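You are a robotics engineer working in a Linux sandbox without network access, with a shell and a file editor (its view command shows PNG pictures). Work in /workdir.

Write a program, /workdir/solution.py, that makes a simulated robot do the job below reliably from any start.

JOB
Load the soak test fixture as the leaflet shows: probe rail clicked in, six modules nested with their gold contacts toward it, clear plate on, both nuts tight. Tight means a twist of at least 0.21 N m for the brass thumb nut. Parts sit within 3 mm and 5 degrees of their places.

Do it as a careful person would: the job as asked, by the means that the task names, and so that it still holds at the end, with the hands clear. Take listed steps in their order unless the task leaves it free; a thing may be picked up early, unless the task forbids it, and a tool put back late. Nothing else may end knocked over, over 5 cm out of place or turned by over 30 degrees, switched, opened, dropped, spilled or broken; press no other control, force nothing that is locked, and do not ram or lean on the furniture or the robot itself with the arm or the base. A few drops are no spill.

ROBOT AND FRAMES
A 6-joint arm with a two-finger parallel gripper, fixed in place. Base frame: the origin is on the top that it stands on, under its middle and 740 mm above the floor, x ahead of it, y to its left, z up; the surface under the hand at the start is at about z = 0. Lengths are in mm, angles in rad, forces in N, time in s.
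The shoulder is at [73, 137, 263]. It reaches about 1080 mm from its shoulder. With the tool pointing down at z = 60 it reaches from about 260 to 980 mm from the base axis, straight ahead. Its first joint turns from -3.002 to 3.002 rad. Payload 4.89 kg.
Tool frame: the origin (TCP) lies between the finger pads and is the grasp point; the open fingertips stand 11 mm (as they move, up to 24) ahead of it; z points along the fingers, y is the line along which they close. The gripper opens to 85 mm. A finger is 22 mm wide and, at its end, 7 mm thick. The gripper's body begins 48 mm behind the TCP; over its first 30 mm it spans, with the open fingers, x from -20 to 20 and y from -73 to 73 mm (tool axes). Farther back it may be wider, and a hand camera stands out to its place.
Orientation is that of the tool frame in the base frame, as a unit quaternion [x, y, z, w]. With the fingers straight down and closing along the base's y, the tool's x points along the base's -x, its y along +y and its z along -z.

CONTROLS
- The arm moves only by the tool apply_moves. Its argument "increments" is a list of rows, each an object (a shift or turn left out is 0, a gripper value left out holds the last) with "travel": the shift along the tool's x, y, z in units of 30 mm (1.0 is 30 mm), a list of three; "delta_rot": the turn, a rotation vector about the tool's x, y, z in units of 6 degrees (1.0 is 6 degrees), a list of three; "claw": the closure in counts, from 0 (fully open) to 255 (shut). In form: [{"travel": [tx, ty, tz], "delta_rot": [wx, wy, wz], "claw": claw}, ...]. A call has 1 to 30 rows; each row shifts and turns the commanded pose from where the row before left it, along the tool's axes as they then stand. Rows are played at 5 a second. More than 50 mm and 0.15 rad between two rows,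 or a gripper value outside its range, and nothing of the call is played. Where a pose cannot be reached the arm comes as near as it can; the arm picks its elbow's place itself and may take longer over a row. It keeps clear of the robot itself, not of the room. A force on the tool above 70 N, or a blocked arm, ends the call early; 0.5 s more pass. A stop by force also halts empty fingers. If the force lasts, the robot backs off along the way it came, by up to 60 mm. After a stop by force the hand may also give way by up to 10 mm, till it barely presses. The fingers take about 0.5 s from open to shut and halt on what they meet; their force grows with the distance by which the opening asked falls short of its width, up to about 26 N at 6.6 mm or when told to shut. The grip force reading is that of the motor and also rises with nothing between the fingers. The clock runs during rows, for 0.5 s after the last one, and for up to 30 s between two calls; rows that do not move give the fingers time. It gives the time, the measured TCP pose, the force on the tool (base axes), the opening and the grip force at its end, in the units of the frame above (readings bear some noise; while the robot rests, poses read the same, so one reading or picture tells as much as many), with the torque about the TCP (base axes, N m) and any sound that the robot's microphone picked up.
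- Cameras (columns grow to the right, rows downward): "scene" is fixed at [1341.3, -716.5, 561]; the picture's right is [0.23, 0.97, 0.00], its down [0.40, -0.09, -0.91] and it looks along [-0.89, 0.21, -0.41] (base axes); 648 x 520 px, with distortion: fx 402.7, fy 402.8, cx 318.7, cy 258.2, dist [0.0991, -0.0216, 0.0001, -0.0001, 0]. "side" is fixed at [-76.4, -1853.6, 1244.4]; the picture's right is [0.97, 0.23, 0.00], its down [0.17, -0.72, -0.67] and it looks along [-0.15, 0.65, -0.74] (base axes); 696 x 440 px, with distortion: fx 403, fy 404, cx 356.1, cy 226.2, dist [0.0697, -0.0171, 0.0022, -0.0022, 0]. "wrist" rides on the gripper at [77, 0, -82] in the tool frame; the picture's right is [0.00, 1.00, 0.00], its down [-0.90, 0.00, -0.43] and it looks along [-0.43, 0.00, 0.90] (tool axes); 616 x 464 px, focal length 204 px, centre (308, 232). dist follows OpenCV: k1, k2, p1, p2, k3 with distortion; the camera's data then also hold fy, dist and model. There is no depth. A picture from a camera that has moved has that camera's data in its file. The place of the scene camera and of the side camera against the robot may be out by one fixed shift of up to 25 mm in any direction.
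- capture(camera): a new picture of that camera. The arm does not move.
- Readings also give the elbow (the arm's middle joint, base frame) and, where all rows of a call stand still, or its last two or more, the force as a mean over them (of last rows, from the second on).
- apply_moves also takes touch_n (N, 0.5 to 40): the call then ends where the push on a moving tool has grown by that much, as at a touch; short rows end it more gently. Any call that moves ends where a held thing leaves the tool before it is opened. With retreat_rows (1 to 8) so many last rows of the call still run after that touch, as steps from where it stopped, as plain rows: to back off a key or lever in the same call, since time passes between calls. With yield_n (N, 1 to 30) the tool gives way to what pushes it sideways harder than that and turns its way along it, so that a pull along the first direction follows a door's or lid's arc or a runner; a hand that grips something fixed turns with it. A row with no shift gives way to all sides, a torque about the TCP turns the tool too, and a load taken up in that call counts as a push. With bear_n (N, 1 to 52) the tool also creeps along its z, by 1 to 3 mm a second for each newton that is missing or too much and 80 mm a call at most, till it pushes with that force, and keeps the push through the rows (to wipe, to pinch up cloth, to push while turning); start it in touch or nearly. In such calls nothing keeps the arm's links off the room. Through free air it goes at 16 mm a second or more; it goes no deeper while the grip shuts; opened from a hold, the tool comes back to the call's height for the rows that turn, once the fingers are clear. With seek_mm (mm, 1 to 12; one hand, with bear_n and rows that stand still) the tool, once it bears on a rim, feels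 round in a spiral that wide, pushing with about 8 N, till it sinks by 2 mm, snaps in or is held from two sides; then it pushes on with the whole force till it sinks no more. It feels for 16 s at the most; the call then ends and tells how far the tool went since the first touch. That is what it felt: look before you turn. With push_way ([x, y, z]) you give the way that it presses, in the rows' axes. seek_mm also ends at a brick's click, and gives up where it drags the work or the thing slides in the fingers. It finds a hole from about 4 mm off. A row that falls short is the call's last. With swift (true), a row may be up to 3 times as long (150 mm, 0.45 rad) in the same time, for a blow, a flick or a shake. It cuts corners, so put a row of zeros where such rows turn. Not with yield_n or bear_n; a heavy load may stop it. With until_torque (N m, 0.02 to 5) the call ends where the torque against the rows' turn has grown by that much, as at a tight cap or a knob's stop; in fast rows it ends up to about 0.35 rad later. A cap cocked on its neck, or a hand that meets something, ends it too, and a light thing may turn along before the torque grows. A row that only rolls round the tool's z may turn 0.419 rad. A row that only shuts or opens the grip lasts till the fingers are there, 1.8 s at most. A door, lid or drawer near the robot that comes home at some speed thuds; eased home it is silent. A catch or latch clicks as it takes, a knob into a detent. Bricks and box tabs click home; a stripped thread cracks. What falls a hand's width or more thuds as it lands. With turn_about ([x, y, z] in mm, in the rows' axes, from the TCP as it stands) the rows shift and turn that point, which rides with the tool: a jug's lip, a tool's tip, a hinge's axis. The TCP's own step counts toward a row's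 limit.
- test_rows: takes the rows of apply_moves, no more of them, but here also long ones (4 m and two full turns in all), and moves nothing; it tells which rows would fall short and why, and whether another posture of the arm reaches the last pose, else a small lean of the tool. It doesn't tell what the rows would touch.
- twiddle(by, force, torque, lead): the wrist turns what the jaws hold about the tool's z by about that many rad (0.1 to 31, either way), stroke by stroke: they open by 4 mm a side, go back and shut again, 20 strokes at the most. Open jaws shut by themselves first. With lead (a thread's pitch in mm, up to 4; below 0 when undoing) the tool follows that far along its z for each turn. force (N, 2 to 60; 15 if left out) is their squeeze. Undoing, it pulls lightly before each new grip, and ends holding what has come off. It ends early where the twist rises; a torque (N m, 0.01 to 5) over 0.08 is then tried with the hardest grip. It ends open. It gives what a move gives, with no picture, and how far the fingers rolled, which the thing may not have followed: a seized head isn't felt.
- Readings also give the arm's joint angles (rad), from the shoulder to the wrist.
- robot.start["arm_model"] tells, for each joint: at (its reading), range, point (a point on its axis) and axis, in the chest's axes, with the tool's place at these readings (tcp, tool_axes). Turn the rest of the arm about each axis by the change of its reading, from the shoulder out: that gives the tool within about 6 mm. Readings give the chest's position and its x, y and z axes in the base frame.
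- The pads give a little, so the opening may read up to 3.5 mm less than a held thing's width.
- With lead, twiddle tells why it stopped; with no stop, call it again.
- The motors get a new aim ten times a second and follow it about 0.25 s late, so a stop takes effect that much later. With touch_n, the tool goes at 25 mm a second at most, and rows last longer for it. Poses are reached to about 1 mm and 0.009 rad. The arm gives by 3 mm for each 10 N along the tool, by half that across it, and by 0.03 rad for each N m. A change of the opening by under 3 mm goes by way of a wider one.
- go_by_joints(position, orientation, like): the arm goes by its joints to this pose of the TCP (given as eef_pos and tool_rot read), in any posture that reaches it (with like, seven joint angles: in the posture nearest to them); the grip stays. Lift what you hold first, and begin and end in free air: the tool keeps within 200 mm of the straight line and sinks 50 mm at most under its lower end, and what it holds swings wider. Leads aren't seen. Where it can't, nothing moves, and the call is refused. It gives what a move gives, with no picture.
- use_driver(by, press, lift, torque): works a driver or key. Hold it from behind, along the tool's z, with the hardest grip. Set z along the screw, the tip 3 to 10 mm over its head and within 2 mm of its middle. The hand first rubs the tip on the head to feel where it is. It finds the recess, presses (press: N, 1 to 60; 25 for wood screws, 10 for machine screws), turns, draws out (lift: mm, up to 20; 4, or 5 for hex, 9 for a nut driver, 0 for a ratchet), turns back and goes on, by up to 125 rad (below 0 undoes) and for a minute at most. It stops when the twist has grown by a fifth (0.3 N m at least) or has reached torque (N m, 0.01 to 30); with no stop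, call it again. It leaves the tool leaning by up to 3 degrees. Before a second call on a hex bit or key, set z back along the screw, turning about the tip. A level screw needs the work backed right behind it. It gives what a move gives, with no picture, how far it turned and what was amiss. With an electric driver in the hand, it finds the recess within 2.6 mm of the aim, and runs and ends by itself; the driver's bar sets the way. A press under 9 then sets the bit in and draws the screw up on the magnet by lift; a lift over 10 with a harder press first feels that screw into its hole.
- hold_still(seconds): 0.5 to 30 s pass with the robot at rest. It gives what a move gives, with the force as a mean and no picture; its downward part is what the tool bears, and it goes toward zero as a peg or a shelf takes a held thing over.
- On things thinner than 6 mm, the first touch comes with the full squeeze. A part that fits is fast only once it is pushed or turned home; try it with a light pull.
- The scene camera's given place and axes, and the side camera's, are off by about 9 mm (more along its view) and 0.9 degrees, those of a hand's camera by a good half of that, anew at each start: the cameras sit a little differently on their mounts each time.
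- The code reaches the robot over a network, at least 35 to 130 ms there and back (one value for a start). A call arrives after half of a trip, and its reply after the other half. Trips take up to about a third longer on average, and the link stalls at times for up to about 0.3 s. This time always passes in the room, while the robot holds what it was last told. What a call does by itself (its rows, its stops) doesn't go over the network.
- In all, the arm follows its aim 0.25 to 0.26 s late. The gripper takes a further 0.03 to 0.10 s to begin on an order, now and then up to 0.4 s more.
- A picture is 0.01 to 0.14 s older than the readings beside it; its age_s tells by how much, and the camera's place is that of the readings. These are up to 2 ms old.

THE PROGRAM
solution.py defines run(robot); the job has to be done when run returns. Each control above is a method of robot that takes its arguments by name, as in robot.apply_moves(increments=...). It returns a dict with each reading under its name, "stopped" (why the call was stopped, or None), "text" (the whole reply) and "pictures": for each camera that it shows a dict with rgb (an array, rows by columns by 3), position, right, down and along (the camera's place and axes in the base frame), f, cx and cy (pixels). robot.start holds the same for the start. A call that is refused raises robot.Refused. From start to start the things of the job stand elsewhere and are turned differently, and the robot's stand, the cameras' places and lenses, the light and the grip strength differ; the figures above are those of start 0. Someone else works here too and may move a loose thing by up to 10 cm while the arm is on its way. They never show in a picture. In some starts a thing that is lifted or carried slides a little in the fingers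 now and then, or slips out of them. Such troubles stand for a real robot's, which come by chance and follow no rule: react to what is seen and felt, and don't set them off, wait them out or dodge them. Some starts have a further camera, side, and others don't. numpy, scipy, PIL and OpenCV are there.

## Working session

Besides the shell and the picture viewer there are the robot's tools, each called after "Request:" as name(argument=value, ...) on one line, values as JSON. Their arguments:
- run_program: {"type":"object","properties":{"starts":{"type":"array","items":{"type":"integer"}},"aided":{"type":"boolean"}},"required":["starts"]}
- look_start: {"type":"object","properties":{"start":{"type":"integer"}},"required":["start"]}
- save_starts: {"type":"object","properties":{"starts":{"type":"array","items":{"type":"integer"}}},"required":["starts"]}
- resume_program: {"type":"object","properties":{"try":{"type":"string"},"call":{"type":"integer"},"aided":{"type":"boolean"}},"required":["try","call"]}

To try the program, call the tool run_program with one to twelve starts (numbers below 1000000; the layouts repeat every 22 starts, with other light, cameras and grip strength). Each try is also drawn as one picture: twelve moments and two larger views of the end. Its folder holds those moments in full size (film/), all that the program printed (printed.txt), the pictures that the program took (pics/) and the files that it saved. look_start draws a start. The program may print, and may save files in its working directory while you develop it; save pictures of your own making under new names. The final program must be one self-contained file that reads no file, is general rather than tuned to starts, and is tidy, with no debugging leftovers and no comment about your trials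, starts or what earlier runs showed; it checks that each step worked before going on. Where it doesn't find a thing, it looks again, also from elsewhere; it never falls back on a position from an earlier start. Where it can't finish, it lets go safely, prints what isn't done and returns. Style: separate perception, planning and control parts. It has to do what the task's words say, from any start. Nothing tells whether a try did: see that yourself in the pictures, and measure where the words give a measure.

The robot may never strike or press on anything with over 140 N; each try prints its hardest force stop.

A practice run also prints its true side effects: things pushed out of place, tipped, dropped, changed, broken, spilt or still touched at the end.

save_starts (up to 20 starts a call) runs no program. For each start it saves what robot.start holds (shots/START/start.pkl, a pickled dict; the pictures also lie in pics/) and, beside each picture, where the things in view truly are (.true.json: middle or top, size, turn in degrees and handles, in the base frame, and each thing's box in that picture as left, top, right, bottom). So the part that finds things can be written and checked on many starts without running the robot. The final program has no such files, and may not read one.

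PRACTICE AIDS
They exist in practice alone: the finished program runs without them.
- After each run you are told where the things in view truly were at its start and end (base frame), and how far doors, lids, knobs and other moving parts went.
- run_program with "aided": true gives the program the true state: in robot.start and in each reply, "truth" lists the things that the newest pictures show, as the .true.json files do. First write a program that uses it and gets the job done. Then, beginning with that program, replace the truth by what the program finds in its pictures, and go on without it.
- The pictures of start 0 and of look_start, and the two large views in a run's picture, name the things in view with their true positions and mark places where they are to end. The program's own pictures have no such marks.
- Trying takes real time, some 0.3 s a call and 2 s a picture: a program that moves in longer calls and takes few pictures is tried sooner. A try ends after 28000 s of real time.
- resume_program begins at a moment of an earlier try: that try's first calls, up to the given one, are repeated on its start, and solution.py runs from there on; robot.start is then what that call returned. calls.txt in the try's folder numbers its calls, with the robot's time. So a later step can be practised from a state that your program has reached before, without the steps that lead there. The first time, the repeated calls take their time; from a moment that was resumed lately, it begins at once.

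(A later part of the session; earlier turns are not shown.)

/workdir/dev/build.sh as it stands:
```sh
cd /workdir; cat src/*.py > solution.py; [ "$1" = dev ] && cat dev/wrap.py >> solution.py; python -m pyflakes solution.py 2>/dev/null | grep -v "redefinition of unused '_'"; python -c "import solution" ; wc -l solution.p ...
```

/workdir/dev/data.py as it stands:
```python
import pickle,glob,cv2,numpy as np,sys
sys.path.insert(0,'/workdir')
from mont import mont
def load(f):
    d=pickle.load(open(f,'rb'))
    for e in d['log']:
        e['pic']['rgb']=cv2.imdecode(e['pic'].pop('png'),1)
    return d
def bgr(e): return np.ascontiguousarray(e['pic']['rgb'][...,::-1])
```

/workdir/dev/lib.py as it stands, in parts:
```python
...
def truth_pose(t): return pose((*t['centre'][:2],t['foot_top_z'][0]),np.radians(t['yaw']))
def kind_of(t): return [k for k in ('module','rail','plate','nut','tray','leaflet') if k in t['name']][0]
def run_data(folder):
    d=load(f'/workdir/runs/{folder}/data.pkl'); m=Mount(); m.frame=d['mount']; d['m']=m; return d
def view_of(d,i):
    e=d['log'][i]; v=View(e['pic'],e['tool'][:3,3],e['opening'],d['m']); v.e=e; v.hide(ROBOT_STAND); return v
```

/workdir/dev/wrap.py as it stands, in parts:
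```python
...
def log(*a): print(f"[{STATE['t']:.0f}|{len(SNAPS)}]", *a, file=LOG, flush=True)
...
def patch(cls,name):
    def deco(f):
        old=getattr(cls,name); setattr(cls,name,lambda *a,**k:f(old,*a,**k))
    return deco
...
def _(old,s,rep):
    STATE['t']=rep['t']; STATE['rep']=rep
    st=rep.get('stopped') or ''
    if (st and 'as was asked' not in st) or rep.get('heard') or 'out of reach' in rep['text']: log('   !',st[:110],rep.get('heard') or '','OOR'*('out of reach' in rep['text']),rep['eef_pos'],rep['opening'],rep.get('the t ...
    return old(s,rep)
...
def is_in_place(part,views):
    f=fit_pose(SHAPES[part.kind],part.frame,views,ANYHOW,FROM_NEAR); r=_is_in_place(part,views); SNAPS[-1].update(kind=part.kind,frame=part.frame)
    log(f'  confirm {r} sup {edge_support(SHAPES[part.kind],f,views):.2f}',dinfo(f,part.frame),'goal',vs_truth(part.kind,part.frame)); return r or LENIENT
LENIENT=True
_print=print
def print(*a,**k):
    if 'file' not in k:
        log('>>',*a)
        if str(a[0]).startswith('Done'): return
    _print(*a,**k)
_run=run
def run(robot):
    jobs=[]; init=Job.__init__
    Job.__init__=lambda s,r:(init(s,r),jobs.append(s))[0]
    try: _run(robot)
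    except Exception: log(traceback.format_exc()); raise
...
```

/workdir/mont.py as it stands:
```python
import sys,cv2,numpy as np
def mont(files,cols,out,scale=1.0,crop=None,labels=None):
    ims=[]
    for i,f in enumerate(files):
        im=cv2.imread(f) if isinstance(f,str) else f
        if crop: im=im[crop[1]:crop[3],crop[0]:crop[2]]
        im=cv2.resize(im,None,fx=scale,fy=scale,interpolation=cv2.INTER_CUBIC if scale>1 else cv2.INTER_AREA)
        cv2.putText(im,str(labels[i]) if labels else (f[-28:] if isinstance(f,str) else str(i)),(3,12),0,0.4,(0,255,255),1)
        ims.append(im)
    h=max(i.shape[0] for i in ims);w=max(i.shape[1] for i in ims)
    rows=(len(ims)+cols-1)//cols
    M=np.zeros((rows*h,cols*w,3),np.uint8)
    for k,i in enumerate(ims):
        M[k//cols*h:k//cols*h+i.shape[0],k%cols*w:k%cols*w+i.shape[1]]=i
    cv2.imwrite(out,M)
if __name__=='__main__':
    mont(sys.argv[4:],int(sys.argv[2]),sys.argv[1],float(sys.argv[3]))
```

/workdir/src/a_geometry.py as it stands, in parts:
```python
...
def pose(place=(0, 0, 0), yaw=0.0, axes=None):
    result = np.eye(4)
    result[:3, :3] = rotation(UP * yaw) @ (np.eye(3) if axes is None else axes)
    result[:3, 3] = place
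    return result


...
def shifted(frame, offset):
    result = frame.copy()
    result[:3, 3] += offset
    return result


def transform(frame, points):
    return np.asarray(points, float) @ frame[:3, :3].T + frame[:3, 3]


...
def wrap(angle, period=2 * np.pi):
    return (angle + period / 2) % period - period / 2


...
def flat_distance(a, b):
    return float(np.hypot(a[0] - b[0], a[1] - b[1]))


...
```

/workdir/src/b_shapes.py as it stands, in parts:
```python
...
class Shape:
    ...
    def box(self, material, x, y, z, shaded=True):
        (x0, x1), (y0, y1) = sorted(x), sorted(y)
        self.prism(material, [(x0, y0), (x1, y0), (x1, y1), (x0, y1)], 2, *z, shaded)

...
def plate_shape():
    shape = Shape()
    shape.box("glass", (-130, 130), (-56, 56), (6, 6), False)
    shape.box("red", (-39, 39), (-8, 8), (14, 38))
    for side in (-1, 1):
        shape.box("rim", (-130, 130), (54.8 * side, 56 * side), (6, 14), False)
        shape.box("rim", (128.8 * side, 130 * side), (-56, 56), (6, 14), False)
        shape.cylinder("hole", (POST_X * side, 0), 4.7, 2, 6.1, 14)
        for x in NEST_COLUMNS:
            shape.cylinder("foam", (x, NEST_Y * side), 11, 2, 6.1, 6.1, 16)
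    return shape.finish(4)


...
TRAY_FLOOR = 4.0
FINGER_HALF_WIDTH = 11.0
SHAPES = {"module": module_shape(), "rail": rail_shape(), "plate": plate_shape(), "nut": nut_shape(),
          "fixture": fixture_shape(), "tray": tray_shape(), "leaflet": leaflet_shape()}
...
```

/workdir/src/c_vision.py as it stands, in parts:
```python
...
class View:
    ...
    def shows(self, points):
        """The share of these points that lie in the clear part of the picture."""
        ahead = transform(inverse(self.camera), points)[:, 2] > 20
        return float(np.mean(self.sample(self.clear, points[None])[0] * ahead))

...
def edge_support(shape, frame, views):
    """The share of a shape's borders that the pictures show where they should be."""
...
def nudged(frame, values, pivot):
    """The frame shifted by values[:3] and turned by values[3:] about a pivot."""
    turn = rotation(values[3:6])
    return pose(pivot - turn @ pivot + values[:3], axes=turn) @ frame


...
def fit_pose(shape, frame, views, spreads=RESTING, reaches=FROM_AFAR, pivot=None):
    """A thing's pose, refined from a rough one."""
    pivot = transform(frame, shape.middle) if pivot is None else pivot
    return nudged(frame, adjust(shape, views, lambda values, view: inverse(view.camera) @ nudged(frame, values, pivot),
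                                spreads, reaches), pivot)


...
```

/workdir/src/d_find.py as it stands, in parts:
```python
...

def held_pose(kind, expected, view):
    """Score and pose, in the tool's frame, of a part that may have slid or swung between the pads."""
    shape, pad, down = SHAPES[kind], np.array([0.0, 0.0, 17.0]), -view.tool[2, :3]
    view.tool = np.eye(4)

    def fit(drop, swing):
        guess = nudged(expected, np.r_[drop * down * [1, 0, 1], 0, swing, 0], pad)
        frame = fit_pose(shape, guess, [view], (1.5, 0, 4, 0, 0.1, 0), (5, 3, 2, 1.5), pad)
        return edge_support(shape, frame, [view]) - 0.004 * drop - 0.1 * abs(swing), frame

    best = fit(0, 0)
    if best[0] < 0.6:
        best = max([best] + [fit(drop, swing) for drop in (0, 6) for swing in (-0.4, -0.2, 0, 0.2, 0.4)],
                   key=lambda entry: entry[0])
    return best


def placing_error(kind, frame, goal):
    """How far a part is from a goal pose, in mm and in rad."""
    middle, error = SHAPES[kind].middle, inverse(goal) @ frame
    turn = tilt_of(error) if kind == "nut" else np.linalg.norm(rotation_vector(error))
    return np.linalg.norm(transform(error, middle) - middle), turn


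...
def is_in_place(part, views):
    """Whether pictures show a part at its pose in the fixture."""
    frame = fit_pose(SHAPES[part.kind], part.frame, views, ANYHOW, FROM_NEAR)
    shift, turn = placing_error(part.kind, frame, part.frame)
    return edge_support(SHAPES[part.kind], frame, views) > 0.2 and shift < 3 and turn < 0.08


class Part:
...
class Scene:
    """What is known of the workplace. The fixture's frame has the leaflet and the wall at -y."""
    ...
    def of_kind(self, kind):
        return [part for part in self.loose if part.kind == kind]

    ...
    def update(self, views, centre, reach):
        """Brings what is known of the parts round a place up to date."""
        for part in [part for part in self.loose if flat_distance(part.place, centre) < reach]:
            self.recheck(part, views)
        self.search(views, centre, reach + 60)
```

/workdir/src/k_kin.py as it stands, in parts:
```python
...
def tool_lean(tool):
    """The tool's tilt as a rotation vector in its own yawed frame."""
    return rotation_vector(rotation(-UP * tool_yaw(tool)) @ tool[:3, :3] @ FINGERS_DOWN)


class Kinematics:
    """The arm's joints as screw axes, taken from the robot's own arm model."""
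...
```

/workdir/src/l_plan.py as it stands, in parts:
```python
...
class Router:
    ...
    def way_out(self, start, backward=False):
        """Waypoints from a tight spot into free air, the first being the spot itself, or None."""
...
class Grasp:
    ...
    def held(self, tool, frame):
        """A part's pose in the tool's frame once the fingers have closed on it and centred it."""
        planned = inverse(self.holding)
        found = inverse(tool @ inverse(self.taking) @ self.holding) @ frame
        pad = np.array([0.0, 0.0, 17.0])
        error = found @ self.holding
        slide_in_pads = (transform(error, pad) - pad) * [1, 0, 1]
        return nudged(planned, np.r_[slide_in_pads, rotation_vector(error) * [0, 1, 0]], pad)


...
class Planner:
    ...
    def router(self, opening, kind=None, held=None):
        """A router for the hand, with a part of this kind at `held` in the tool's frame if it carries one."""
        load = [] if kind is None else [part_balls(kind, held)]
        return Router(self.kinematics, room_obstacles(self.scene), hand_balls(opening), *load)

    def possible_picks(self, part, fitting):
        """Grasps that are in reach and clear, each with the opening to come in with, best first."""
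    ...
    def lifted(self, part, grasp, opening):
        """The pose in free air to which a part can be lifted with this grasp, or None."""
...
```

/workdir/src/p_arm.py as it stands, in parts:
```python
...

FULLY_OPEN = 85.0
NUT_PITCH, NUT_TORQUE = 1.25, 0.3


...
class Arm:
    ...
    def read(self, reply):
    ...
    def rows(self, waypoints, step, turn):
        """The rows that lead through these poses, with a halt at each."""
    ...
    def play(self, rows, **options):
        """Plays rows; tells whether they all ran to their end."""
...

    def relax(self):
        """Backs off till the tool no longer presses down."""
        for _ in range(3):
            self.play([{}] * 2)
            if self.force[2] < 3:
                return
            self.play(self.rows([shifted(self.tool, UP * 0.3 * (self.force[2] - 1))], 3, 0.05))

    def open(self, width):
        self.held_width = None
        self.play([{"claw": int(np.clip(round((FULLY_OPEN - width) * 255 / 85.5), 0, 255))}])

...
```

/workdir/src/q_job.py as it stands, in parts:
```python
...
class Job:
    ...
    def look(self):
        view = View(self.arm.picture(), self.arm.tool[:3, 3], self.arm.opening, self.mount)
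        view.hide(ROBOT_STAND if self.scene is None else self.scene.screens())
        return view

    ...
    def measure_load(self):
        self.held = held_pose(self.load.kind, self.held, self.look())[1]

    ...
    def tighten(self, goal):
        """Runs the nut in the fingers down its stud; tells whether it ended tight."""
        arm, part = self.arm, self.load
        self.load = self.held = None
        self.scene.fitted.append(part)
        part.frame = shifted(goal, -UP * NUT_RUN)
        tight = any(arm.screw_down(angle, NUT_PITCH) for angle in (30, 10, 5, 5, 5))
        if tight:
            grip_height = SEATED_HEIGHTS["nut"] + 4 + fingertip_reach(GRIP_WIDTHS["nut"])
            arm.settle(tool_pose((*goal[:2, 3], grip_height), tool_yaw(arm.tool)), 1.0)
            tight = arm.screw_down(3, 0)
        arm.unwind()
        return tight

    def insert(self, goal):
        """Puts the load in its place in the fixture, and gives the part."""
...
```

View /workdir/tmp/a.png

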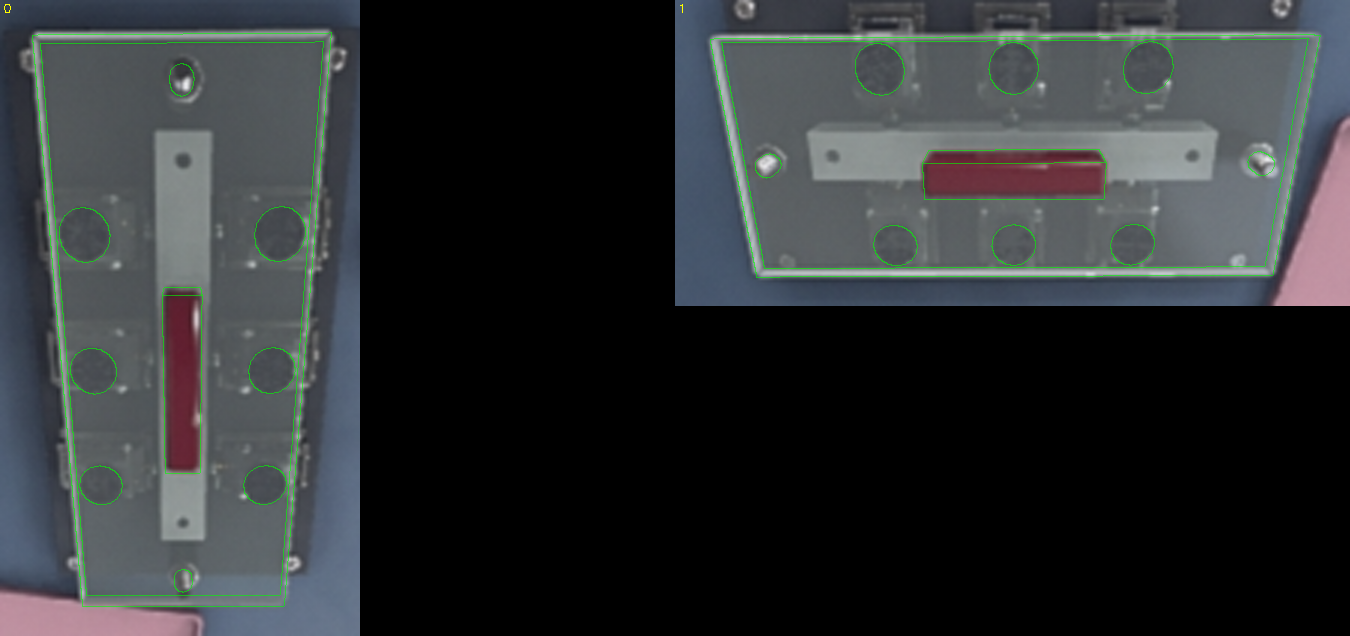

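```bash
cd /workdir; python - <<'E'
p='/workdir/src/b_shapes.py'; s=open(p).read()
s=s.replace('''shape.box("rim", (-130, 130), (54.8 * side, 56 * side), (6, 14), False)''','''shape.box("rim", (-130.4, 130.4), (54.8 * side, 56.4 * side), (6, 14), False)''')
s=s.replace('''shape.box("rim", (128.8 * side, 130 * side), (-56, 56), (6, 14), False)''','''shape.box("rim", (128.8 * side, 130.4 * side), (-56.4, 56.4), (6, 14), False)''')
open(p,'w').write(s)
p='/workdir/src/d_find.py'; s=open(p).read()
i=s.index("def held_pose"); j=s.index("def placing_error")
s=s[:i]+'''def held_pose(kind, expected, view):
    """The pose, in the tool's frame, of a part that may have slid or swung between the pads."""
    shape, down = SHAPES[kind], -view.tool[2, :3] * [1, 0, 1]
    view.tool = np.eye(4)
    spreads = (0.7, 0, 1.5, 0, 0.03, 0)

    def fit(drop, swing):
        frame = fit_pose(shape, nudged(expected, np.r_[drop * down, 0, swing, 0], PAD_CENTRE), [view], spreads,
                         (4, 2.5, 1.5, 1.5), PAD_CENTRE)
        return edge_support(shape, frame, [view]) - 0.003 * drop - 0.3 * abs(swing), frame

    score, frame = fit(0, 0)
    if score < 0.65:
        swings = np.arange(-4, 5) * (0.05 if kind in ("rail", "plate") else 0.1)
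        best_score, best = max((fit(drop, swing) for drop in (0, 3, 6, 9) for swing in swings), key=lambda entry: entry[0])
        frame = best if best_score > score + 0.12 else frame
    return frame


'''+s[j:]
s=s.replace('''    frame = fit_pose(SHAPES[part.kind], part.frame, views, ANYHOW, FROM_NEAR)
    shift, turn = placing_error(part.kind, frame, part.frame)
    return edge_support(SHAPES[part.kind], frame, views) > 0.2 and shift < 3 and turn < 0.08''','''    frame = fit_pose(SHAPES[part.kind], part.frame, views, (20, 20, 4, 0.05, 0.05, 0.3), FROM_NEAR)
    shift, turn = placing_error(part.kind, frame, part.frame)
    return edge_support(SHAPES[part.kind], frame, views) > 0.4 and shift < 3.5 and turn < 0.08''')
open(p,'w').write(s)
p='/workdir/src/b_shapes.py'; s=open(p).read()
s=s.replace("FINGER_HALF_WIDTH = 11.0\n","FINGER_HALF_WIDTH, PAD_CENTRE = 11.0, np.array([0.0, 0.0, 17.0])\n")
open(p,'w').write(s)
p='/workdir/src/l_plan.py'; s=open(p).read()
s=s.replace("        pad = np.array([0.0, 0.0, 17.0])\n","").replace("(transform(error, pad) - pad)","(transform(error, PAD_CENTRE) - PAD_CENTRE)").replace("[0, 1, 0]], pad)","[0, 1, 0]], PAD_CENTRE)")
open(p,'w').write(s)
p='/workdir/src/q_job.py'; s=open(p).read()
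s=s.replace("held_pose(self.load.kind, self.held, self.look())[1]","held_pose(self.load.kind, self.held, self.look())")
s=s.replace("(30, 10, 5, 5, 5)","(30, 8, 4, 4, 4, 4, 4, 4, 4, 4, 4, 4)")
open(p,'w').write(s)
p='/workdir/src/p_arm.py'; s=open(p).read()
i=s.index("    def relax"); j=s.index("    def open(")
s=s[:i]+'''    def relax(self):
        """Gives way till the tool no longer presses on anything."""
        for _ in range(3):
            self.play([{}] * 2)
            force = np.r_[self.force[:2], max(self.force[2], 0)]
            if np.linalg.norm(force) < 4:
                return
            self.play(self.rows([shifted(self.tool, force * ARM_GIVE)], 3, 0.05))

'''+s[j:]
s=s.replace("FULLY_OPEN = 85.0\n","FULLY_OPEN = 85.0\nARM_GIVE = np.array([0.15, 0.15, 0.27])\n")
open(p,'w').write(s)
p='/workdir/dev/wrap.py'; s=open(p).read()
s=s.replace("f=fit_pose(SHAPES[part.kind],part.frame,views,ANYHOW,FROM_NEAR)","f=fit_pose(SHAPES[part.kind],part.frame,views,(20,20,4,.05,.05,.3),FROM_NEAR)")
s=s.replace("log('   !',st[:110]","log('   !',st.split(': ')[-1][:48]")
s=s.replace("LENIENT=True","""LENIENT=True
NUTS=[0]
@patch(Job,'tighten')
def _(old,s,goal):
    NUTS[0]+=1; return old(s,goal)
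def _screw(s,angle,lead):
    s.held_width=None; force=(15,60)[NUTS[0]%2]
    rep=s.robot.twiddle(by=angle,lead=lead,torque=NUT_TORQUE,force=force); s.read(rep)
    T=[t for t in s.robot.capture(camera='wrist').get('truth',[]) if 'nut' in t['name'] and flat_distance(t['centre'],rep['eef_pos'])<20]
    log('   tw',force,angle,rep.get('fingers rolled'),rep.get('strokes'),'z',rep['eef_pos'][2],'F',rep.get('mean force'),[(t['yaw'],t['foot_top_z'][0]) for t in T])
    return 'rose to the torque' in s.stopped
Arm.screw_down=_screw""")
open(p,'w').write(s)
E
bash dev/build.sh dev
```

```text
1807 solution.py
```

Request:
run_program(starts=[0,1,3,7,10,11,15,19], aided=true)

```text
start 0: the program ran to its end; ended at 525 s after 332 calls; force stops 0; side effects: none; picture: runs/023_start0/film.png
truly, at the start (base frame, mm): silver sensor module middle [373.0, 105.0, 18.0], turned 35.0 degrees; silver sensor module middle [247.0, -170.0, 14.0], turned -39.0 degrees; silver sensor module middle [659.0, -144.0, 14.0], turned 148.0 degrees; silver sensor module middle [212.0, -62.0, 14.0], turned -136.0 degrees; silver sensor module middle [325.0, -192.0, 14.0], turned 152.0 degrees; silver sensor module middle [370.0, -232.0, 14.0], turned -59.0 degrees; clear hold-down plate middle [540.0, -413.0, 19.0], turned -133.0 degrees; white probe rail middle [729.0, -303.0, 13.0], turned -18.0 degrees; brass thumb nut middle [381.0, -299.0, 7.0], turned -25.0 degrees; brass thumb nut middle [578.0, -29.0, 7.0], turned 157.0 degrees; pink antistatic tray middle [356.0, 94.0, 5.0], turned -36.0 degrees; leaflet middle [715.0, 43.0, 133.0], turned -44.0 degrees
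truly, at the end (base frame, mm): silver sensor module middle [462.0, -204.0, 30.0], turned 135.0 degrees; silver sensor module middle [479.0, -100.0, 30.0], turned -45.0 degrees; silver sensor module middle [521.0, -143.0, 30.0], turned -45.0 degrees; silver sensor module middle [212.0, -62.0, 14.0], turned -136.0 degrees; silver sensor module middle [503.0, -246.0, 30.0], turned 135.0 degrees; silver sensor module middle [564.0, -186.0, 30.0], turned -45.0 degrees; clear hold-down plate middle [540.0, -413.0, 19.0], turned -133.0 degrees; white probe rail middle [491.0, -173.0, 27.0], turned -45.0 degrees; brass thumb nut middle [381.0, -299.0, 7.0], turned -25.0 degrees; brass thumb nut middle [578.0, -29.0, 7.0], turned 157.0 degrees; leaflet middle [715.0, 43.0, 133.0], turned -44.0 degrees; pink antistatic tray middle [356.0, 94.0, 5.0], turned -36.0 degrees
Trying again: the fingers missed the module.
Trying again: the module is not where it was.
Trying again: the module is not where it was.
Trying again: the module is not where it was.
Trying again: the module is not where it was.
Trying again: the module is not where it was.
Trying again: the module is not where it was.
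Trying again: the module is not where it was.
Trying again: the module is not where it was.
Trying again: the module is not where it was.
Trying again: the module is not where it was.
Trying again: the module is not where it was.
Stopped: the module could not be put in. Not done: module 6, clear plate, thumb nut 1, thumb nut 2.

start 1: the program ran to its end; ended at 1059 s after 430 calls; force stops 0; side effects: none; picture: runs/023_start1/film.png
truly, at the start (base frame, mm): silver sensor module middle [844.0, -385.0, 18.0], turned -128.0 degrees; silver sensor module middle [660.0, -118.0, 14.0], turned 54.0 degrees; silver sensor module middle [791.0, -116.0, 14.0], turned -135.0 degrees; silver sensor module middle [580.0, -107.0, 14.0], turned -128.0 degrees; silver sensor module middle [941.0, -386.0, 14.0], turned -140.0 degrees; silver sensor module middle [537.0, -444.0, 14.0], turned 33.0 degrees; clear hold-down plate middle [135.0, -271.0, 19.0], turned 179.0 degrees; white probe rail middle [307.0, -394.0, 13.0], turned -14.0 degrees; brass thumb nut middle [456.0, -170.0, 7.0], turned 27.0 degrees; brass thumb nut middle [520.0, -377.0, 7.0], turned 117.0 degrees; leaflet middle [505.0, -583.0, 133.0], turned 180.0 degrees
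truly, at the end (base frame, mm): silver sensor module middle [480.0, -233.0, 30.0], turned 0.0 degrees; silver sensor module middle [540.0, -317.0, 30.0], turned -180.0 degrees; silver sensor module middle [480.0, -317.0, 30.0], turned 180.0 degrees; silver sensor module middle [420.0, -232.0, 30.0], turned 0.0 degrees; silver sensor module middle [540.0, -232.0, 30.0], turned 0.0 degrees; silver sensor module middle [420.0, -318.0, 30.0], turned 180.0 degrees; clear hold-down plate middle [479.0, -275.0, 63.0], turned 180.0 degrees; white probe rail middle [480.0, -275.0, 27.0], turned 0.0 degrees; brass thumb nut middle [364.0, -275.0, 65.0], turned 7.0 degrees; brass thumb nut middle [596.0, -275.0, 65.0], turned 94.0 degrees; leaflet middle [505.0, -583.0, 133.0], turned 180.0 degrees; pink antistatic tray middle [803.0, -339.0, 5.0], turned -175.0 degrees

start 3: the program ran to its end; ended at 966 s after 431 calls; force stops 0; side effects: none; picture: runs/023_start3/film.png
truly, at the start (base frame, mm): silver sensor module middle [841.0, -303.0, 18.0], turned -137.0 degrees; silver sensor module middle [936.0, -202.0, 14.0], turned 115.0 degrees; silver sensor module middle [792.0, -115.0, 14.0], turned -143.0 degrees; silver sensor module middle [598.0, -63.0, 14.0], turned 175.0 degrees; silver sensor module middle [670.0, -126.0, 14.0], turned 145.0 degrees; silver sensor module middle [740.0, -348.0, 18.0], turned -114.0 degrees; clear hold-down plate middle [128.0, -295.0, 19.0], turned -39.0 degrees; white probe rail middle [528.0, -414.0, 13.0], turned 19.0 degrees; brass thumb nut middle [774.0, -474.0, 7.0], turned -145.0 degrees; brass thumb nut middle [549.0, -147.0, 7.0], turned -113.0 degrees
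truly, at the end (base frame, mm): silver sensor module middle [481.0, -232.0, 30.0], turned 0.0 degrees; silver sensor module middle [540.0, -233.0, 30.0], turned 0.0 degrees; silver sensor module middle [420.0, -233.0, 30.0], turned 0.0 degrees; silver sensor module middle [480.0, -317.0, 30.0], turned 180.0 degrees; silver sensor module middle [421.0, -318.0, 30.0], turned -180.0 degrees; silver sensor module middle [540.0, -317.0, 30.0], turned 179.0 degrees; clear hold-down plate middle [128.0, -295.0, 19.0], turned -39.0 degrees; white probe rail middle [480.0, -275.0, 27.0], turned 0.0 degrees; brass thumb nut middle [774.0, -474.0, 7.0], turned -145.0 degrees; brass thumb nut middle [549.0, -147.0, 7.0], turned -113.0 degrees; leaflet middle [480.0, -579.0, 133.0], turned -180.0 degrees; pink antistatic tray middle [763.0, -333.0, 5.0], turned 177.0 degrees
Trying again: the part slipped out of the fingers.
Trying again: the module has been moved.
Trying again: the part slipped out of the fingers.
Trying again: the module is not where it was.
Trying again: there is no way to take the plate.
Trying again: there is no way to take the plate.
Trying again: there is no way to take the plate.
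Trying again: there is no way to take the plate.
Trying again: there is no way to take the plate.
Trying again: there is no way to take the plate.
Trying again: there is no way to take the plate.
Trying again: there is no way to take the plate.
Trying again: there is no way to take the plate.
Trying again: there is no way to take the plate.
Stopped: the plate could not be put in. Not done: clear plate, thumb nut 1, thumb nut 2.

start 7: the program ran to its end; ended at 198 s after 106 calls; force stops 0; side effects: none; picture: runs/023_start7/film.png
truly, at the start (base frame, mm): silver sensor module middle [781.0, 12.0, 18.0], turned 126.0 degrees; silver sensor module middle [922.0, -38.0, 14.0], turned 68.0 degrees; silver sensor module middle [673.0, 188.0, 14.0], turned -69.0 degrees; silver sensor module middle [757.0, -114.0, 14.0], turned 119.0 degrees; silver sensor module middle [563.0, 346.0, 14.0], turned 83.0 degrees; silver sensor module middle [758.0, 185.0, 14.0], turned 114.0 degrees; clear hold-down plate middle [227.0, 240.0, 19.0], turned -164.0 degrees; white probe rail middle [186.0, -99.0, 13.0], turned -97.0 degrees; brass thumb nut middle [588.0, -25.0, 7.0], turned 65.0 degrees; brass thumb nut middle [776.0, 257.0, 7.0], turned 80.0 degrees
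truly, at the end (base frame, mm): silver sensor module middle [781.0, 12.0, 18.0], turned 126.0 degrees; silver sensor module middle [922.0, -38.0, 14.0], turned 68.0 degrees; silver sensor module middle [673.0, 188.0, 14.0], turned -69.0 degrees; silver sensor module middle [757.0, -114.0, 14.0], turned 119.0 degrees; silver sensor module middle [563.0, 346.0, 14.0], turned 83.0 degrees; silver sensor module middle [758.0, 185.0, 14.0], turned 114.0 degrees; clear hold-down plate middle [227.0, 240.0, 19.0], turned -164.0 degrees; white probe rail middle [183.0, -100.0, 13.0], turned -96.0 degrees; brass thumb nut middle [588.0, -25.0, 7.0], turned 65.0 degrees; brass thumb nut middle [776.0, 257.0, 7.0], turned 80.0 degrees; leaflet middle [489.0, -167.0, 133.0], turned 177.0 degrees; pink antistatic tray middle [767.0, 62.0, 5.0], turned -178.0 degrees
Trying again: the fingers missed the rail.
Trying again: the fingers missed the rail.
Trying again: there is no way to take the rail.
Trying again: there is no way to take the rail.
Trying again: there is no way to take the rail.
Trying again: there is no way to take the rail.
Trying again: there is no way to take the rail.
Trying again: there is no way to take the rail.
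Trying again: there is no way to take the rail.
Trying again: there is no way to take the rail.
Stopped: the rail could not be put in. Not done: probe rail, module 1, module 2, module 3, module 4, module 5, module 6, clear plate, thumb nut 1, thumb nut 2.

start 10: the program ran to its end; ended at 1604 s after 1031 calls; force stops 0; side effects: none; picture: runs/023_start10/film.png
truly, at the start (base frame, mm): silver sensor module middle [873.0, -138.0, 14.0], turned -1.0 degrees; silver sensor module middle [595.0, -96.0, 14.0], turned 54.0 degrees; silver sensor module middle [671.0, -200.0, 14.0], turned -4.0 degrees; silver sensor module middle [805.0, -72.0, 14.0], turned 111.0 degrees; silver sensor module middle [588.0, -401.0, 14.0], turned -29.0 degrees; silver sensor module middle [817.0, -276.0, 18.0], turned -14.0 degrees; clear hold-down plate middle [167.0, -253.0, 19.0], turned 179.0 degrees; white probe rail middle [220.0, -376.0, 13.0], turned -177.0 degrees; brass thumb nut middle [441.0, -115.0, 7.0], turned -141.0 degrees; brass thumb nut middle [930.0, -341.0, 7.0], turned -160.0 degrees
truly, at the end (base frame, mm): silver sensor module middle [481.0, -233.0, 30.0], turned 0.0 degrees; silver sensor module middle [480.0, -318.0, 30.0], turned 180.0 degrees; silver sensor module middle [420.0, -232.0, 30.0], turned 0.0 degrees; silver sensor module middle [790.0, -155.0, 15.0], turned 108.0 degrees; silver sensor module middle [420.0, -318.0, 30.0], turned 180.0 degrees; silver sensor module middle [540.0, -317.0, 30.0], turned -180.0 degrees; clear hold-down plate middle [167.0, -253.0, 19.0], turned 179.0 degrees; white probe rail middle [480.0, -275.0, 27.0], turned -180.0 degrees; brass thumb nut middle [441.0, -115.0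, 7.0], turned -141.0 degrees; brass thumb nut middle [930.0, -341.0, 7.0], turned -160.0 degrees; leaflet middle [531.0, -580.0, 133.0], turned 174.0 degrees; pink antistatic tray middle [765.0, -330.0, 5.0], turned -180.0 degrees
Trying again: the part slipped out of the fingers.
Trying again: the rail is not where it was.
Trying again: the part slipped out of the fingers.
Trying again: the module is not where it was.
Trying again: the module is not where it was.
Trying again: the module is not where it was.
Trying again: the module is not where it was.
Trying again: the module is not where it was.
Trying again: the module is not where it was.
Trying again: the module is not where it was.
Trying again: the module is not where it was.
Trying again: the module is not where it was.
Trying again: the module is not where it was.
Trying again: the module is not where it was.
Stopped: the module could not be put in. Not done: module 6, clear plate, thumb nut 1, thumb nut 2.

start 11: the program ran to its end; ended at 1082 s after 442 calls; force stops 0; side effects: none; picture: runs/023_start11/film.png
truly, at the start (base frame, mm): silver sensor module middle [742.0, -506.0, 14.0], turned -80.0 degrees; silver sensor module middle [901.0, -157.0, 14.0], turned 71.0 degrees; silver sensor module middle [794.0, -358.0, 18.0], turned -118.0 degrees; silver sensor module middle [537.0, -56.0, 14.0], turned 18.0 degrees; silver sensor module middle [801.0, -159.0, 14.0], turned -48.0 degrees; silver sensor module middle [534.0, -412.0, 14.0], turned -53.0 degrees; clear hold-down plate middle [149.0, -258.0, 19.0], turned -176.0 degrees; white probe rail middle [222.0, -381.0, 13.0], turned 12.0 degrees; brass thumb nut middle [413.0, -415.0, 7.0], turned -72.0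 degrees; brass thumb nut middle [493.0, -150.0, 7.0], turned 104.0 degrees; leaflet middle [481.0, -573.0, 133.0], turned -177.0 degrees
truly, at the end (base frame, mm): silver sensor module middle [540.0, -318.0, 30.0], turned -180.0 degrees; silver sensor module middle [420.0, -232.0, 30.0], turned 0.0 degrees; silver sensor module middle [480.0, -232.0, 30.0], turned 0.0 degrees; silver sensor module middle [540.0, -232.0, 30.0], turned 0.0 degrees; silver sensor module middle [480.0, -318.0, 30.0], turned -180.0 degrees; silver sensor module middle [420.0, -318.0, 30.0], turned -179.0 degrees; clear hold-down plate middle [480.0, -275.0, 63.0], turned -180.0 degrees; white probe rail middle [480.0, -275.0, 27.0], turned 0.0 degrees; brass thumb nut middle [596.0, -275.0, 65.0], turned -102.0 degrees; brass thumb nut middle [364.0, -275.0, 65.0], turned 89.0 degrees; leaflet middle [481.0, -573.0, 133.0], turned -177.0 degrees; pink antistatic tray middle [765.0, -330.0, 5.0], turned 180.0 degrees
Trying again: the module has been moved.
Trying again: the module is not where it was.
Trying again: the plate is not where it was.

start 15: the program ran to its end; ended at 971 s after 401 calls; force stops 0; side effects: none; picture: runs/023_start15/film.png
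truly, at the start (base frame, mm): silver sensor module middle [926.0, 413.0, 14.0], turned 119.0 degrees; silver sensor module middle [703.0, 189.0, 14.0], turned -20.0 degrees; silver sensor module middle [651.0, 66.0, 14.0], turned 26.0 degrees; silver sensor module middle [754.0, 293.0, 18.0], turned -167.0 degrees; silver sensor module middle [705.0, 100.0, 14.0], turned -164.0 degrees; silver sensor module middle [455.0, 265.0, 14.0], turned 33.0 degrees; clear hold-down plate middle [282.0, -39.0, 19.0], turned -121.0 degrees; white probe rail middle [462.0, -126.0, 13.0], turned 52.0 degrees; brass thumb nut middle [592.0, 336.0, 7.0], turned 69.0 degrees; brass thumb nut middle [638.0, 373.0, 7.0], turned 73.0 degrees
truly, at the end (base frame, mm): silver sensor module middle [546.0, 218.0, 30.0], turned 46.0 degrees; silver sensor module middle [607.0, 157.0, 30.0], turned -134.0 degrees; silver sensor module middle [522.0, 72.0, 30.0], turned -135.0 degrees; silver sensor module middle [505.0, 175.0, 30.0], turned 45.0 degrees; silver sensor module middle [461.0, 133.0, 30.0], turned 45.0 degrees; silver sensor module middle [564.0, 115.0, 30.0], turned -135.0 degrees; clear hold-down plate middle [535.0, 146.0, 63.0], turned -135.0 degrees; white probe rail middle [534.0, 145.0, 27.0], turned 45.0 degrees; brass thumb nut middle [452.0, 63.0, 65.0], turned 35.0 degrees; brass thumb nut middle [616.0, 227.0, 65.0], turned 54.0 degrees; leaflet middle [737.0, -83.0, 133.0], turned -135.0 degrees; pink antistatic tray middle [774.0, 308.0, 5.0], turned -135.0 degrees

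start 19: the program ran to its end; ended at 401 s after 120 calls; force stops 0; side effects: none; picture: runs/023_start19/film.png
truly, at the start (base frame, mm): silver sensor module middle [407.0, -566.0, 14.0], turned 179.0 degrees; silver sensor module middle [767.0, -575.0, 14.0], turned 133.0 degrees; silver sensor module middle [607.0, -175.0, 14.0], turned 163.0 degrees; silver sensor module middle [322.0, -335.0, 14.0], turned -58.0 degrees; silver sensor module middle [635.0, -250.0, 14.0], turned 40.0 degrees; silver sensor module middle [701.0, -357.0, 14.0], turned 112.0 degrees; clear hold-down plate middle [330.0, 34.0, 19.0], turned 167.0 degrees; white probe rail middle [213.0, -90.0, 13.0], turned 127.0 degrees; brass thumb nut middle [283.0, -286.0, 7.0], turned 111.0 degrees; brass thumb nut middle [549.0, -215.0, 7.0], turned -70.0 degrees; leaflet middle [151.0, -412.0, 133.0], turned 136.0 degrees
truly, at the end (base frame, mm): silver sensor module middle [407.0, -566.0, 14.0], turned 179.0 degrees; silver sensor module middle [767.0, -575.0, 14.0], turned 133.0 degrees; silver sensor module middle [607.0, -175.0, 14.0], turned 163.0 degrees; silver sensor module middle [322.0, -335.0, 14.0], turned -58.0 degrees; silver sensor module middle [635.0, -250.0, 14.0], turned 40.0 degrees; silver sensor module middle [701.0, -357.0, 14.0], turned 112.0 degrees; clear hold-down plate middle [330.0, 34.0, 19.0], turned 167.0 degrees; white probe rail middle [213.0, -90.0, 13.0], turned 127.0 degrees; brass thumb nut middle [283.0, -286.0, 7.0], turned 111.0 degrees; brass thumb nut middle [549.0, -215.0, 7.0], turned -70.0 degrees; leaflet middle [151.0, -412.0, 133.0], turned 136.0 degrees; pink antistatic tray middle [590.0, -491.0,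 5.0], turned 135.0 degrees
Trying again: there is no way to take the rail.
Trying again: there is no way to take the rail.
Trying again: there is no way to take the rail.
Trying again: there is no way to take the rail.
Trying again: there is no way to take the rail.
Trying again: there is no way to take the rail.
Trying again: there is no way to take the rail.
Trying again: there is no way to take the rail.
Trying again: there is no way to take the rail.
Trying again: there is no way to take the rail.
Stopped: the rail could not be put in. Not done: probe rail, module 1, module 2, module 3, module 4, module 5, module 6, clear plate, thumb nut 1, thumb nut 2.
```

```bash
cd /workdir; f(){ echo "== $1"; grep -v "hover\|Done\|push\|seat True\|confirm True\|held change\|seek went\|   ! " runs/023_start$1/log.txt | cut -c1-170 | uniq -f1 | tail -n +$2 | head -$3; }; f 19 1 6; f 7 1 12; f 3 2 40 | grep -v "CHOOSE module\|grip" | head -12; f 0 2 24; echo; grep -h "   tw" runs/023_start1/log.txt runs/023_start15/log.txt | cut -c1-110
```

```text
== 19
[59|12]    cannot follow to [224.8 -24.2 244.8]
[59|12]    cannot follow to [226.  -32.9 244.8]
[59|12]    cannot follow to [222.8 -41.1 244.8]
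[63|13]    cannot follow to [224.8 -24.3 244.8]
[63|13]    cannot follow to [226.  -33.  244.8]
[63|13]    cannot follow to [222.7 -41.1 244.8]
== 7
[54|12]    cannot follow to [170.1 142.4 244.8]
[54|12]    cannot follow to [178.6 140.1 244.8]
[74|16] fixture [480.  125.    0.   -0.1   0. ] mount [ 1.7 -2.5 -3.1 -0.   0.1  0.3] bench [-598. -400.  602.  386.] leaflet [490.  -73.6   0.   -2.8   0. ] tray [767.4 
[74|16] found p[227. 240.] r[ 185. -100.] n[778. 257.] n[589. -26.] m[759. 185.] m[923. -38.] m[ 757. -116.] m[674. 188.] m[782.  11.]
[88|17] CHOOSE rail [185.6 -99.1   0.   82.6   0. ] RELOCATE [212.4 375.4   0.   37.6   0. ] lean [30.8 55.2] open 46.6  TRUTH d[-0.4 -0.1  0.1] dyaw -0.4 tilt 0
[106|18]   grip 28.4 20.6 F [-0.8 -0.   4.2] BAD
[108|18] >> Trying again: the fingers missed the rail.
[122|19] CHOOSE rail [184.  -99.1   0.   83.4   0. ] RELOCATE [212.4 375.4   0.   38.4   0. ] lean [30.8 55.2] open 43.6  TRUTH d[-0.   0.9  0.1] dyaw -0.6 tilt 0
[140|20]   grip 28.3 20.9 F [ 0.3 -0.1  2.6] BAD
[141|20] >> Trying again: the fingers missed the rail.
[156|21] >> Trying again: there is no way to take the rail.
[191|28] >> Stopped: the rail could not be put in. Not done: probe rail, module 1, module 2, module 3, module 4, module 5, module 6, clear plate, thumb nut 1, thumb nut 2
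== 3
[80|16] found p[ 128. -295.] p[  98. -271.] r[ 528. -414.] n[ 550. -147.] n[ 774. -474.] m[ 936. -202.] m[ 671. -126.] m[ 792. -116.] m[599. -63.] m[ 739. -348.] m[ 842. 
[94|18] CHOOSE rail [ 528.2 -414.1    0.    18.4    0. ] final lean [0. 0.] open 44.0  TRUTH d[ 0.2 -0.1  0.1] dyaw -0.6 tilt 0
[460|55] >> Trying again: the part slipped out of the fingers.
[478|58] >> Trying again: the module has been moved.
[512|61] >> Trying again: the part slipped out of the fingers.
[523|63] >> Trying again: the module is not where it was.
[621|71] >> Trying again: there is no way to take the plate.
[945|89] >> Stopped: the plate could not be put in. Not done: clear plate, thumb nut 1, thumb nut 2.
[966|90] cpu 342.099870261
== 0
[79|16] found p[ 541. -413.] r[ 729. -303.] n[579. -28.] n[ 381. -299.] m[ 659. -144.] m[212. -62.] m[ 247. -170.] m[ 325. -193.] m[373. 105.] m[ 370. -232.]
[95|18] CHOOSE rail [ 729.2 -302.7    0.   161.8    0. ] final lean [0. 0.] open 44.0  TRUTH d[0.2 0.3 0.1] dyaw -0.2 tilt 0
[108|19]   grip 23.9 25.8 F [-0.3 -0.1  0.5] 
[145|24] CHOOSE module [ 369.8 -232.3    0.   -58.5    0. ] final lean [0. 0.] open 44.0  TRUTH d[-0.3 -0.3  0. ] dyaw 0.5 tilt 0
[163|25]   grip 24.9 26.3 F [-0.2  0.1  0.5] 
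[195|30] CHOOSE module [ 324.9 -192.4    0.   152.4    0. ] final lean [0. 0.] open 44.0  TRUTH d[-0.1 -0.3  0. ] dyaw 0.4 tilt 0
[206|31]   grip 0.2 21.2 F [ 0.2 -0.1  0.1] BAD
[207|31] >> Trying again: the fingers missed the module.
[218|33] CHOOSE module [ 658.7 -144.2    0.   148.2    0. ] final lean [0. 0.] open 44.0  TRUTH d[-0.2 -0.1  0. ] dyaw 0.2 tilt 0
[230|34]   grip 25.2 25.6 F [-0.1  0.   0.5] 
[278|39] CHOOSE module [ 247.3 -170.4    0.   -38.6    0. ] final lean [ 0. 45.] open 44.0  TRUTH d[ 0.2 -0.5  0. ] dyaw 0.4 tilt 0
[293|40]   grip 24.8 26.0 F [0.1 0.  0.2] 
[334|45] CHOOSE module [ 288.  -238.3    0.   153.     0. ] final lean [0. 0.] open 44.0  TRUTH d[ 0.  -0.2  0. ] dyaw 1.0 tilt 0
[344|46]   grip 24.8 25.8 F [-0.1 -0.1  0.5] 
[372|49] >> Trying again: the module is not where it was.
[380|51] CHOOSE module [373.2 104.9   4.   35.4   0. ] final lean [0. 0.] open 44.0  TRUTH d[ 0.2 -0.2  0. ] dyaw 0.4 tilt 0
[394|52]   grip 24.7 25.5 F [0.1 0.  0.3] 
[424|55] >> Trying again: the module is not where it was.
[511|75] >> Stopped: the module could not be put in. Not done: module 6, clear plate, thumb nut 1, thumb nut 2.
[525|76] cpu 83.973009144

[652|68]    tw 60 30 18.326 7 z 88.1 F [-0.14, 0.09, 0.0] [(58.0, 62.0)]
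[692|68]    tw 60 8 7.994 4 z 86.3 F [-0.08, 0.0, 0.03] [(-42.0, 60.0)]
[711|68]    tw 60 4 3.997 2 z 85.6 F [0.14, -0.09, -0.06] [(87.0, 59.0)]
[738|68]    tw 60 4 3.997 3 z 85.8 F [-0.2, -0.25, -0.1] [(-145.0, 58.0)]
[764|68]    tw 60 4 3.351 4 z 84.6 F [-0.11, 0.11, 0.15] [(8.0, 58.0)]
[788|68]    tw 60 3 1.047 4 z 84.2 F [-0.11, -0.13, -0.01] [(7.0, 58.0)]
[894|74]    tw 15 30 17.453 7 z 88.2 F [0.06, 0.44, -0.05] [(-168.0, 62.0)]
[931|74]    tw 15 8 7.994 4 z 86.8 F [0.02, -0.05, 0.11] [(88.0, 60.0)]
[949|74]    tw 15 4 3.997 2 z 86.1 F [-0.17, -0.06, -0.03] [(-142.0, 59.0)]
[974|74]    tw 15 4 3.997 3 z 85.4 F [0.13, 0.13, -0.14] [(-11.0, 59.0)]
[992|74]    tw 15 4 3.997 3 z 84.7 F [0.08, 0.11, 0.24] [(121.0, 58.0)]
[1004|74]    tw 15 4 0.192 2 z 84.6 F [-0.08, -0.03, 0.08] [(96.0, 58.0)]
[1048|74]    tw 15 3 2.601 7 z 84.0 F [0.18, -0.04, -0.19] [(94.0, 58.0)]
[617|68]    tw 60 30 18.85 7 z 87.3 F [-0.03, 0.02, -0.29] [(59.0, 62.0)]
[657|68]    tw 60 8 7.994 4 z 84.6 F [-0.21, 0.18, 0.1] [(-39.0, 60.0)]
[675|68]    tw 60 4 3.997 2 z 84.0 F [0.11, 0.09, -0.79] [(92.0, 59.0)]
[702|68]    tw 60 4 3.997 3 z 82.3 F [-0.01, 0.12, -0.14] [(-136.0, 58.0)]
[727|68]    tw 60 4 3.229 4 z 81.9 F [-0.04, 0.1, -0.09] [(39.0, 58.0)]
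[741|68]    tw 60 3 0.017 2 z 84.8 F [0.13, -0.18, 0.11] [(35.0, 58.0)]
[845|74]    tw 15 30 18.5 7 z 85.4 F [-0.17, -0.14, -0.01] [(108.0, 62.0)]
[882|74]    tw 15 8 7.994 4 z 83.9 F [0.08, 0.03, -0.09] [(11.0, 60.0)]
[899|74]    tw 15 4 3.997 2 z 82.6 F [-0.15, -0.01, 0.14] [(143.0, 59.0)]
[924|74]    tw 15 4 3.997 3 z 82.4 F [-0.05, -0.05, 0.21] [(-85.0, 58.0)]
[949|74]    tw 15 4 3.246 4 z 81.8 F [-0.06, 0.07, 0.11] [(54.0, 58.0)]
[960|74]    tw 15 3 0.017 2 z 83.9 F [0.02, -0.04, 0.15] [(54.0, 58.0)]
```

```bash
cd /workdir; for s in 3 10; do grep -B4 "slipped" runs/023_start$s/log.txt | cut -c1-150; done; grep -v "cannot" runs/023_start19/log.txt | cut -c1-200 | head -5; grep -h "held change" runs/023_start{0,1,3,10,11,15}/log.txt | awk '{ $1=""; print }' | cut -c14-120 | tr -d '[]' | awk '{ if ($1*$1+$3*$3>2 || $5*$5>9 || $NF>2) print }'; echo; grep -h "seek went\|seat False" runs/023_start*/log.txt | cut -c1-90
```

```text
[445|54] CHOOSE module [ 936.  -202.     0.   114.6    0. ] final lean [0. 0.] open 44.0  TRUTH d[0.1 0.1 0. ] dyaw -0.4 tilt 0
[453|55]   hover shows 1.00 sup 0.68 [ 0.1  0.1 -0.2] 
[458|55]   grip 24.7 31.0 F [-0.1  0.2  0. ] 
[460|55]    ! the held thing left the tool; the commanded pose   [929.0, -204.7, 72.9] 0.0  
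[460|55] >> Trying again: the part slipped out of the fingers.
--
[485|60] CHOOSE module [ 936.7 -205.2    0.   102.5    0. ] final lean [0. 0.] open 44.0  TRUTH d[-0.3 -0.2  0. ] dyaw -0.5 tilt 0
[499|61]   hover shows 1.00 sup 0.67 [-0.1  0.2 -0. ] 
[505|61]   grip 25.0 30.7 F [-0.3  0.2  0.3] 
[512|61]    ! the held thing left the tool; the commanded pose   [870.5, -209.9, 106.6] 0.1  
[512|61] >> Trying again: the part slipped out of the fingers.
[92|18] CHOOSE rail [ 220.3 -375.4    0.     3.3    0. ] final lean [0. 0.] open 44.0  TRUTH d[0.3 0.6 0.1] dyaw 0.3 tilt 0
[97|19]   hover shows 1.00 sup 0.94 [ 0.  -0.  -0.1] 
[102|19]   grip 23.9 21.8 F [0.1 0.3 0.8] 
[106|19]    ! the held thing left the tool; the commanded pose   [249.4, -373.0, 99.9] 0.0  
[106|19] >> Trying again: the part slipped out of the fingers.
--
[368|53] CHOOSE module [805.3 -72.    0.  110.8   0. ] final lean [0. 0.] open 44.0  TRUTH d[0.4 0.1 0. ] dyaw -0.2 tilt 0
[375|54]   hover shows 1.00 sup 0.70 [-0.1 -0.2  0.4] 
[381|54]   grip 24.8 21.8 F [-0.4  0.1  0.7] 
[388|54]    ! the held thing left the tool; the commanded pose   [654.1, -143.0, 105.7] 0.4  
[388|54] >> Trying again: the part slipped out of the fingers.
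[74|16] fixture [ 427.8 -250.8    0.   -45.2    0. ] mount [-3.   5.1  9.6  0.1 -0.3  0.2] bench [-712. -406.  608.  458.] leaflet [ 226.1 -348.4    0.   -44.2    0. ] tray [ 590.3 -491.     0.   135.
[74|16] found p[330.  35.] r[212. -89.] n[ 282. -286.] n[ 550. -215.] m[ 767. -576.] m[ 608. -175.] m[ 407. -567.] m[ 322. -335.] m[ 636. -250.] m[ 702. -357.]
[90|18] >> Trying again: there is no way to take the rail.
[118|20] >> Trying again: there is no way to take the rail.
[143|22] >> Trying again: there is no way to take the rail.
-0.3 0. -1.6  0. -0.1 0.  o 15.9 TRUTH d 1.2 -0.6 3.9 dyaw 0.3 tilt 0
 0.1 0. -0.8 -0. 1.3 0.  o 24.6 TRUTH d-0.1 0.1 1.8 dyaw -0.2 tilt 3
 0.5 -0. -0.1 0. 1.2 0.  o 24.8 TRUTH d 0.4 -0.3 1.5 dyaw -0.0 tilt 4
-0.4 0. -1.5 0. 0.3 0.  o 16.0 TRUTH d0.9 0.6 3.8 dyaw 0.3 tilt 0

[315|41]   seek went [ 1.3 -0.7 -5.5] F [0.2 0.1 0.7]
[131|20]   seek went [ -0.4  -0.1 -11.9] F [ 0.2  0.  -0. ]
[292|38]   seek went [-1.5  1.1 -3.8] F [ 0.7 -0.4  0.5]
[352|44]   seek went [ 0.3  1.4 -3.5] F [-0.4 -0.4  0.4]
[604|71]   seek went [  2.2  -0.1 -18.3] F [-0.  -3.3  0.9]
[309|38]   seek went [-1.7  0.6 -7.6] F [-0.1 -0.9  3. ]
[428|50]   seek went [ 1.6  1.5 -3.5] F [-0.9 -0.8  0.8]
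[583|67]   seek went [-1.6  0.5 -5.5] F [-0.1 -0.   0.5]
```

```bash
cd /workdir; cat >> dev/lib.py <<'E'
def scene_of(d):
    S=Scene.__new__(Scene); S.__dict__.update(d['scene']); S.loose=[];S.fitted=[];S.unsettled=set(); return S
def truth_parts(d,upto=16):
    out=[]
    for e in d['log'][:upto]:
        for u in e['truth']:
            k=kind_of(u)
            if k in Scene.COUNTS and not any(flat_distance(p.place,u['centre'])<5 for p in out): out.append(Part(k,truth_pose(u)))
    return out
E
cat > /tmp/t.py <<'E'
import sys; sys.path.insert(0,'/workdir/dev')
from lib import *
d=run_data('023_start19'); S=scene_of(d); S.loose=truth_parts(d); K=Kinematics(d['start']); P=Planner(K,S); part=S.of_kind('rail')[0]
part.frame=shifted(part.frame,[-1,1,0])
for fit in (True,False):
  for g,o in P.possible_picks(part,fit):
    t=part.frame@g.taking; print(fit,t[:3,3],np.degrees(tool_lean(t)),o,P.router(o).way_out(t,True) is not None,P.lifted(part,g,o) is not None)
d=run_data('023_start0'); ims=[]
for i in range(53,59):
    v=view_of(d,i); print(i,v.e['tag'],v.tool[:3,3],np.degrees(tool_lean(v.tool)),v.shows(Part('module',pose((212,-62,0))).hull))
    if i>=54 and i<58: ims.append((bgr(v.e)*(0.5+0.5*v.clear[...,None])).astype(np.uint8))
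mont(ims,2,'/workdir/tmp/a.png')
E
python /tmp/t.py
```

```text
True [ 237.24 -122.49   38.17] [ 0. 30. -0.] 44.0 True True
True [ 237.24 -122.49   38.17] [ -0. -30.   0.] 44.0 True False
True [ 240.21 -126.44   36.65] [ 0. 45. -0.] 44.0 True True
True [204.1  -78.52  36.65] [ 0. 45. -0.] 44.0 True True
True [ 242.49 -129.47   33.46] [-0. 60. -0.] 44.0 True False
True [206.38 -81.55  33.46] [-0. 60. -0.] 44.0 True True
False [ 237.24 -122.49   38.17] [ 0. 30. -0.] 44.0 True True
False [ 237.24 -122.49   38.17] [ -0. -30.   0.] 44.0 True False
False [ 240.21 -126.44   36.65] [ 0. 45. -0.] 44.0 True True
False [204.1  -78.52  36.65] [ 0. 45. -0.] 44.0 True True
False [ 242.49 -129.47   33.46] [-0. 60. -0.] 44.0 True False
False [206.38 -81.55  33.46] [-0. 60. -0.] 44.0 True True
False [ 240.84 -119.77   38.55] [-13.19  29.5   -0.  ] 50.16 True True
False [ 233.63 -125.2    38.55] [13.19 29.5   0.  ] 50.16 True True
False [ 233.63 -125.2    38.55] [-13.19 -29.5   -0.  ] 50.16 True True
False [ 243.15 -124.22   37.13] [-13.98  44.21  -0.  ] 50.16 True True
False [ 237.27 -128.65   37.13] [13.98 44.21 -0.  ] 50.16 True False
False [201.16 -80.74  37.13] [13.98 44.21 -0.  ] 50.16 True False
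53 ['confirm'] [ 480.5 -183.8  121.6] [-0.01 -0.02  0.  ] 0.1304347813129425
54 ['confirm'] [ 481.5 -221.6  120.5] [ 0.21  0.02 -0.  ] 0.0
55 ['sweep'] [ 463.6 -406.4  237. ] [-0.23  0.04  0.  ] 0.0
56 ['sweep'] [ 477.8 -408.4  234.8] [-0.24 -0.08  0.  ] 0.75339674949646
57 ['sweep'] [ 265.2 -194.8  232.7] [ 0.23  0.   -0.  ] 1.0
58 ['sweep'] [ 268.6 -214.5  236.6] [-0.12 -0.22 -0.  ] 1.0
```

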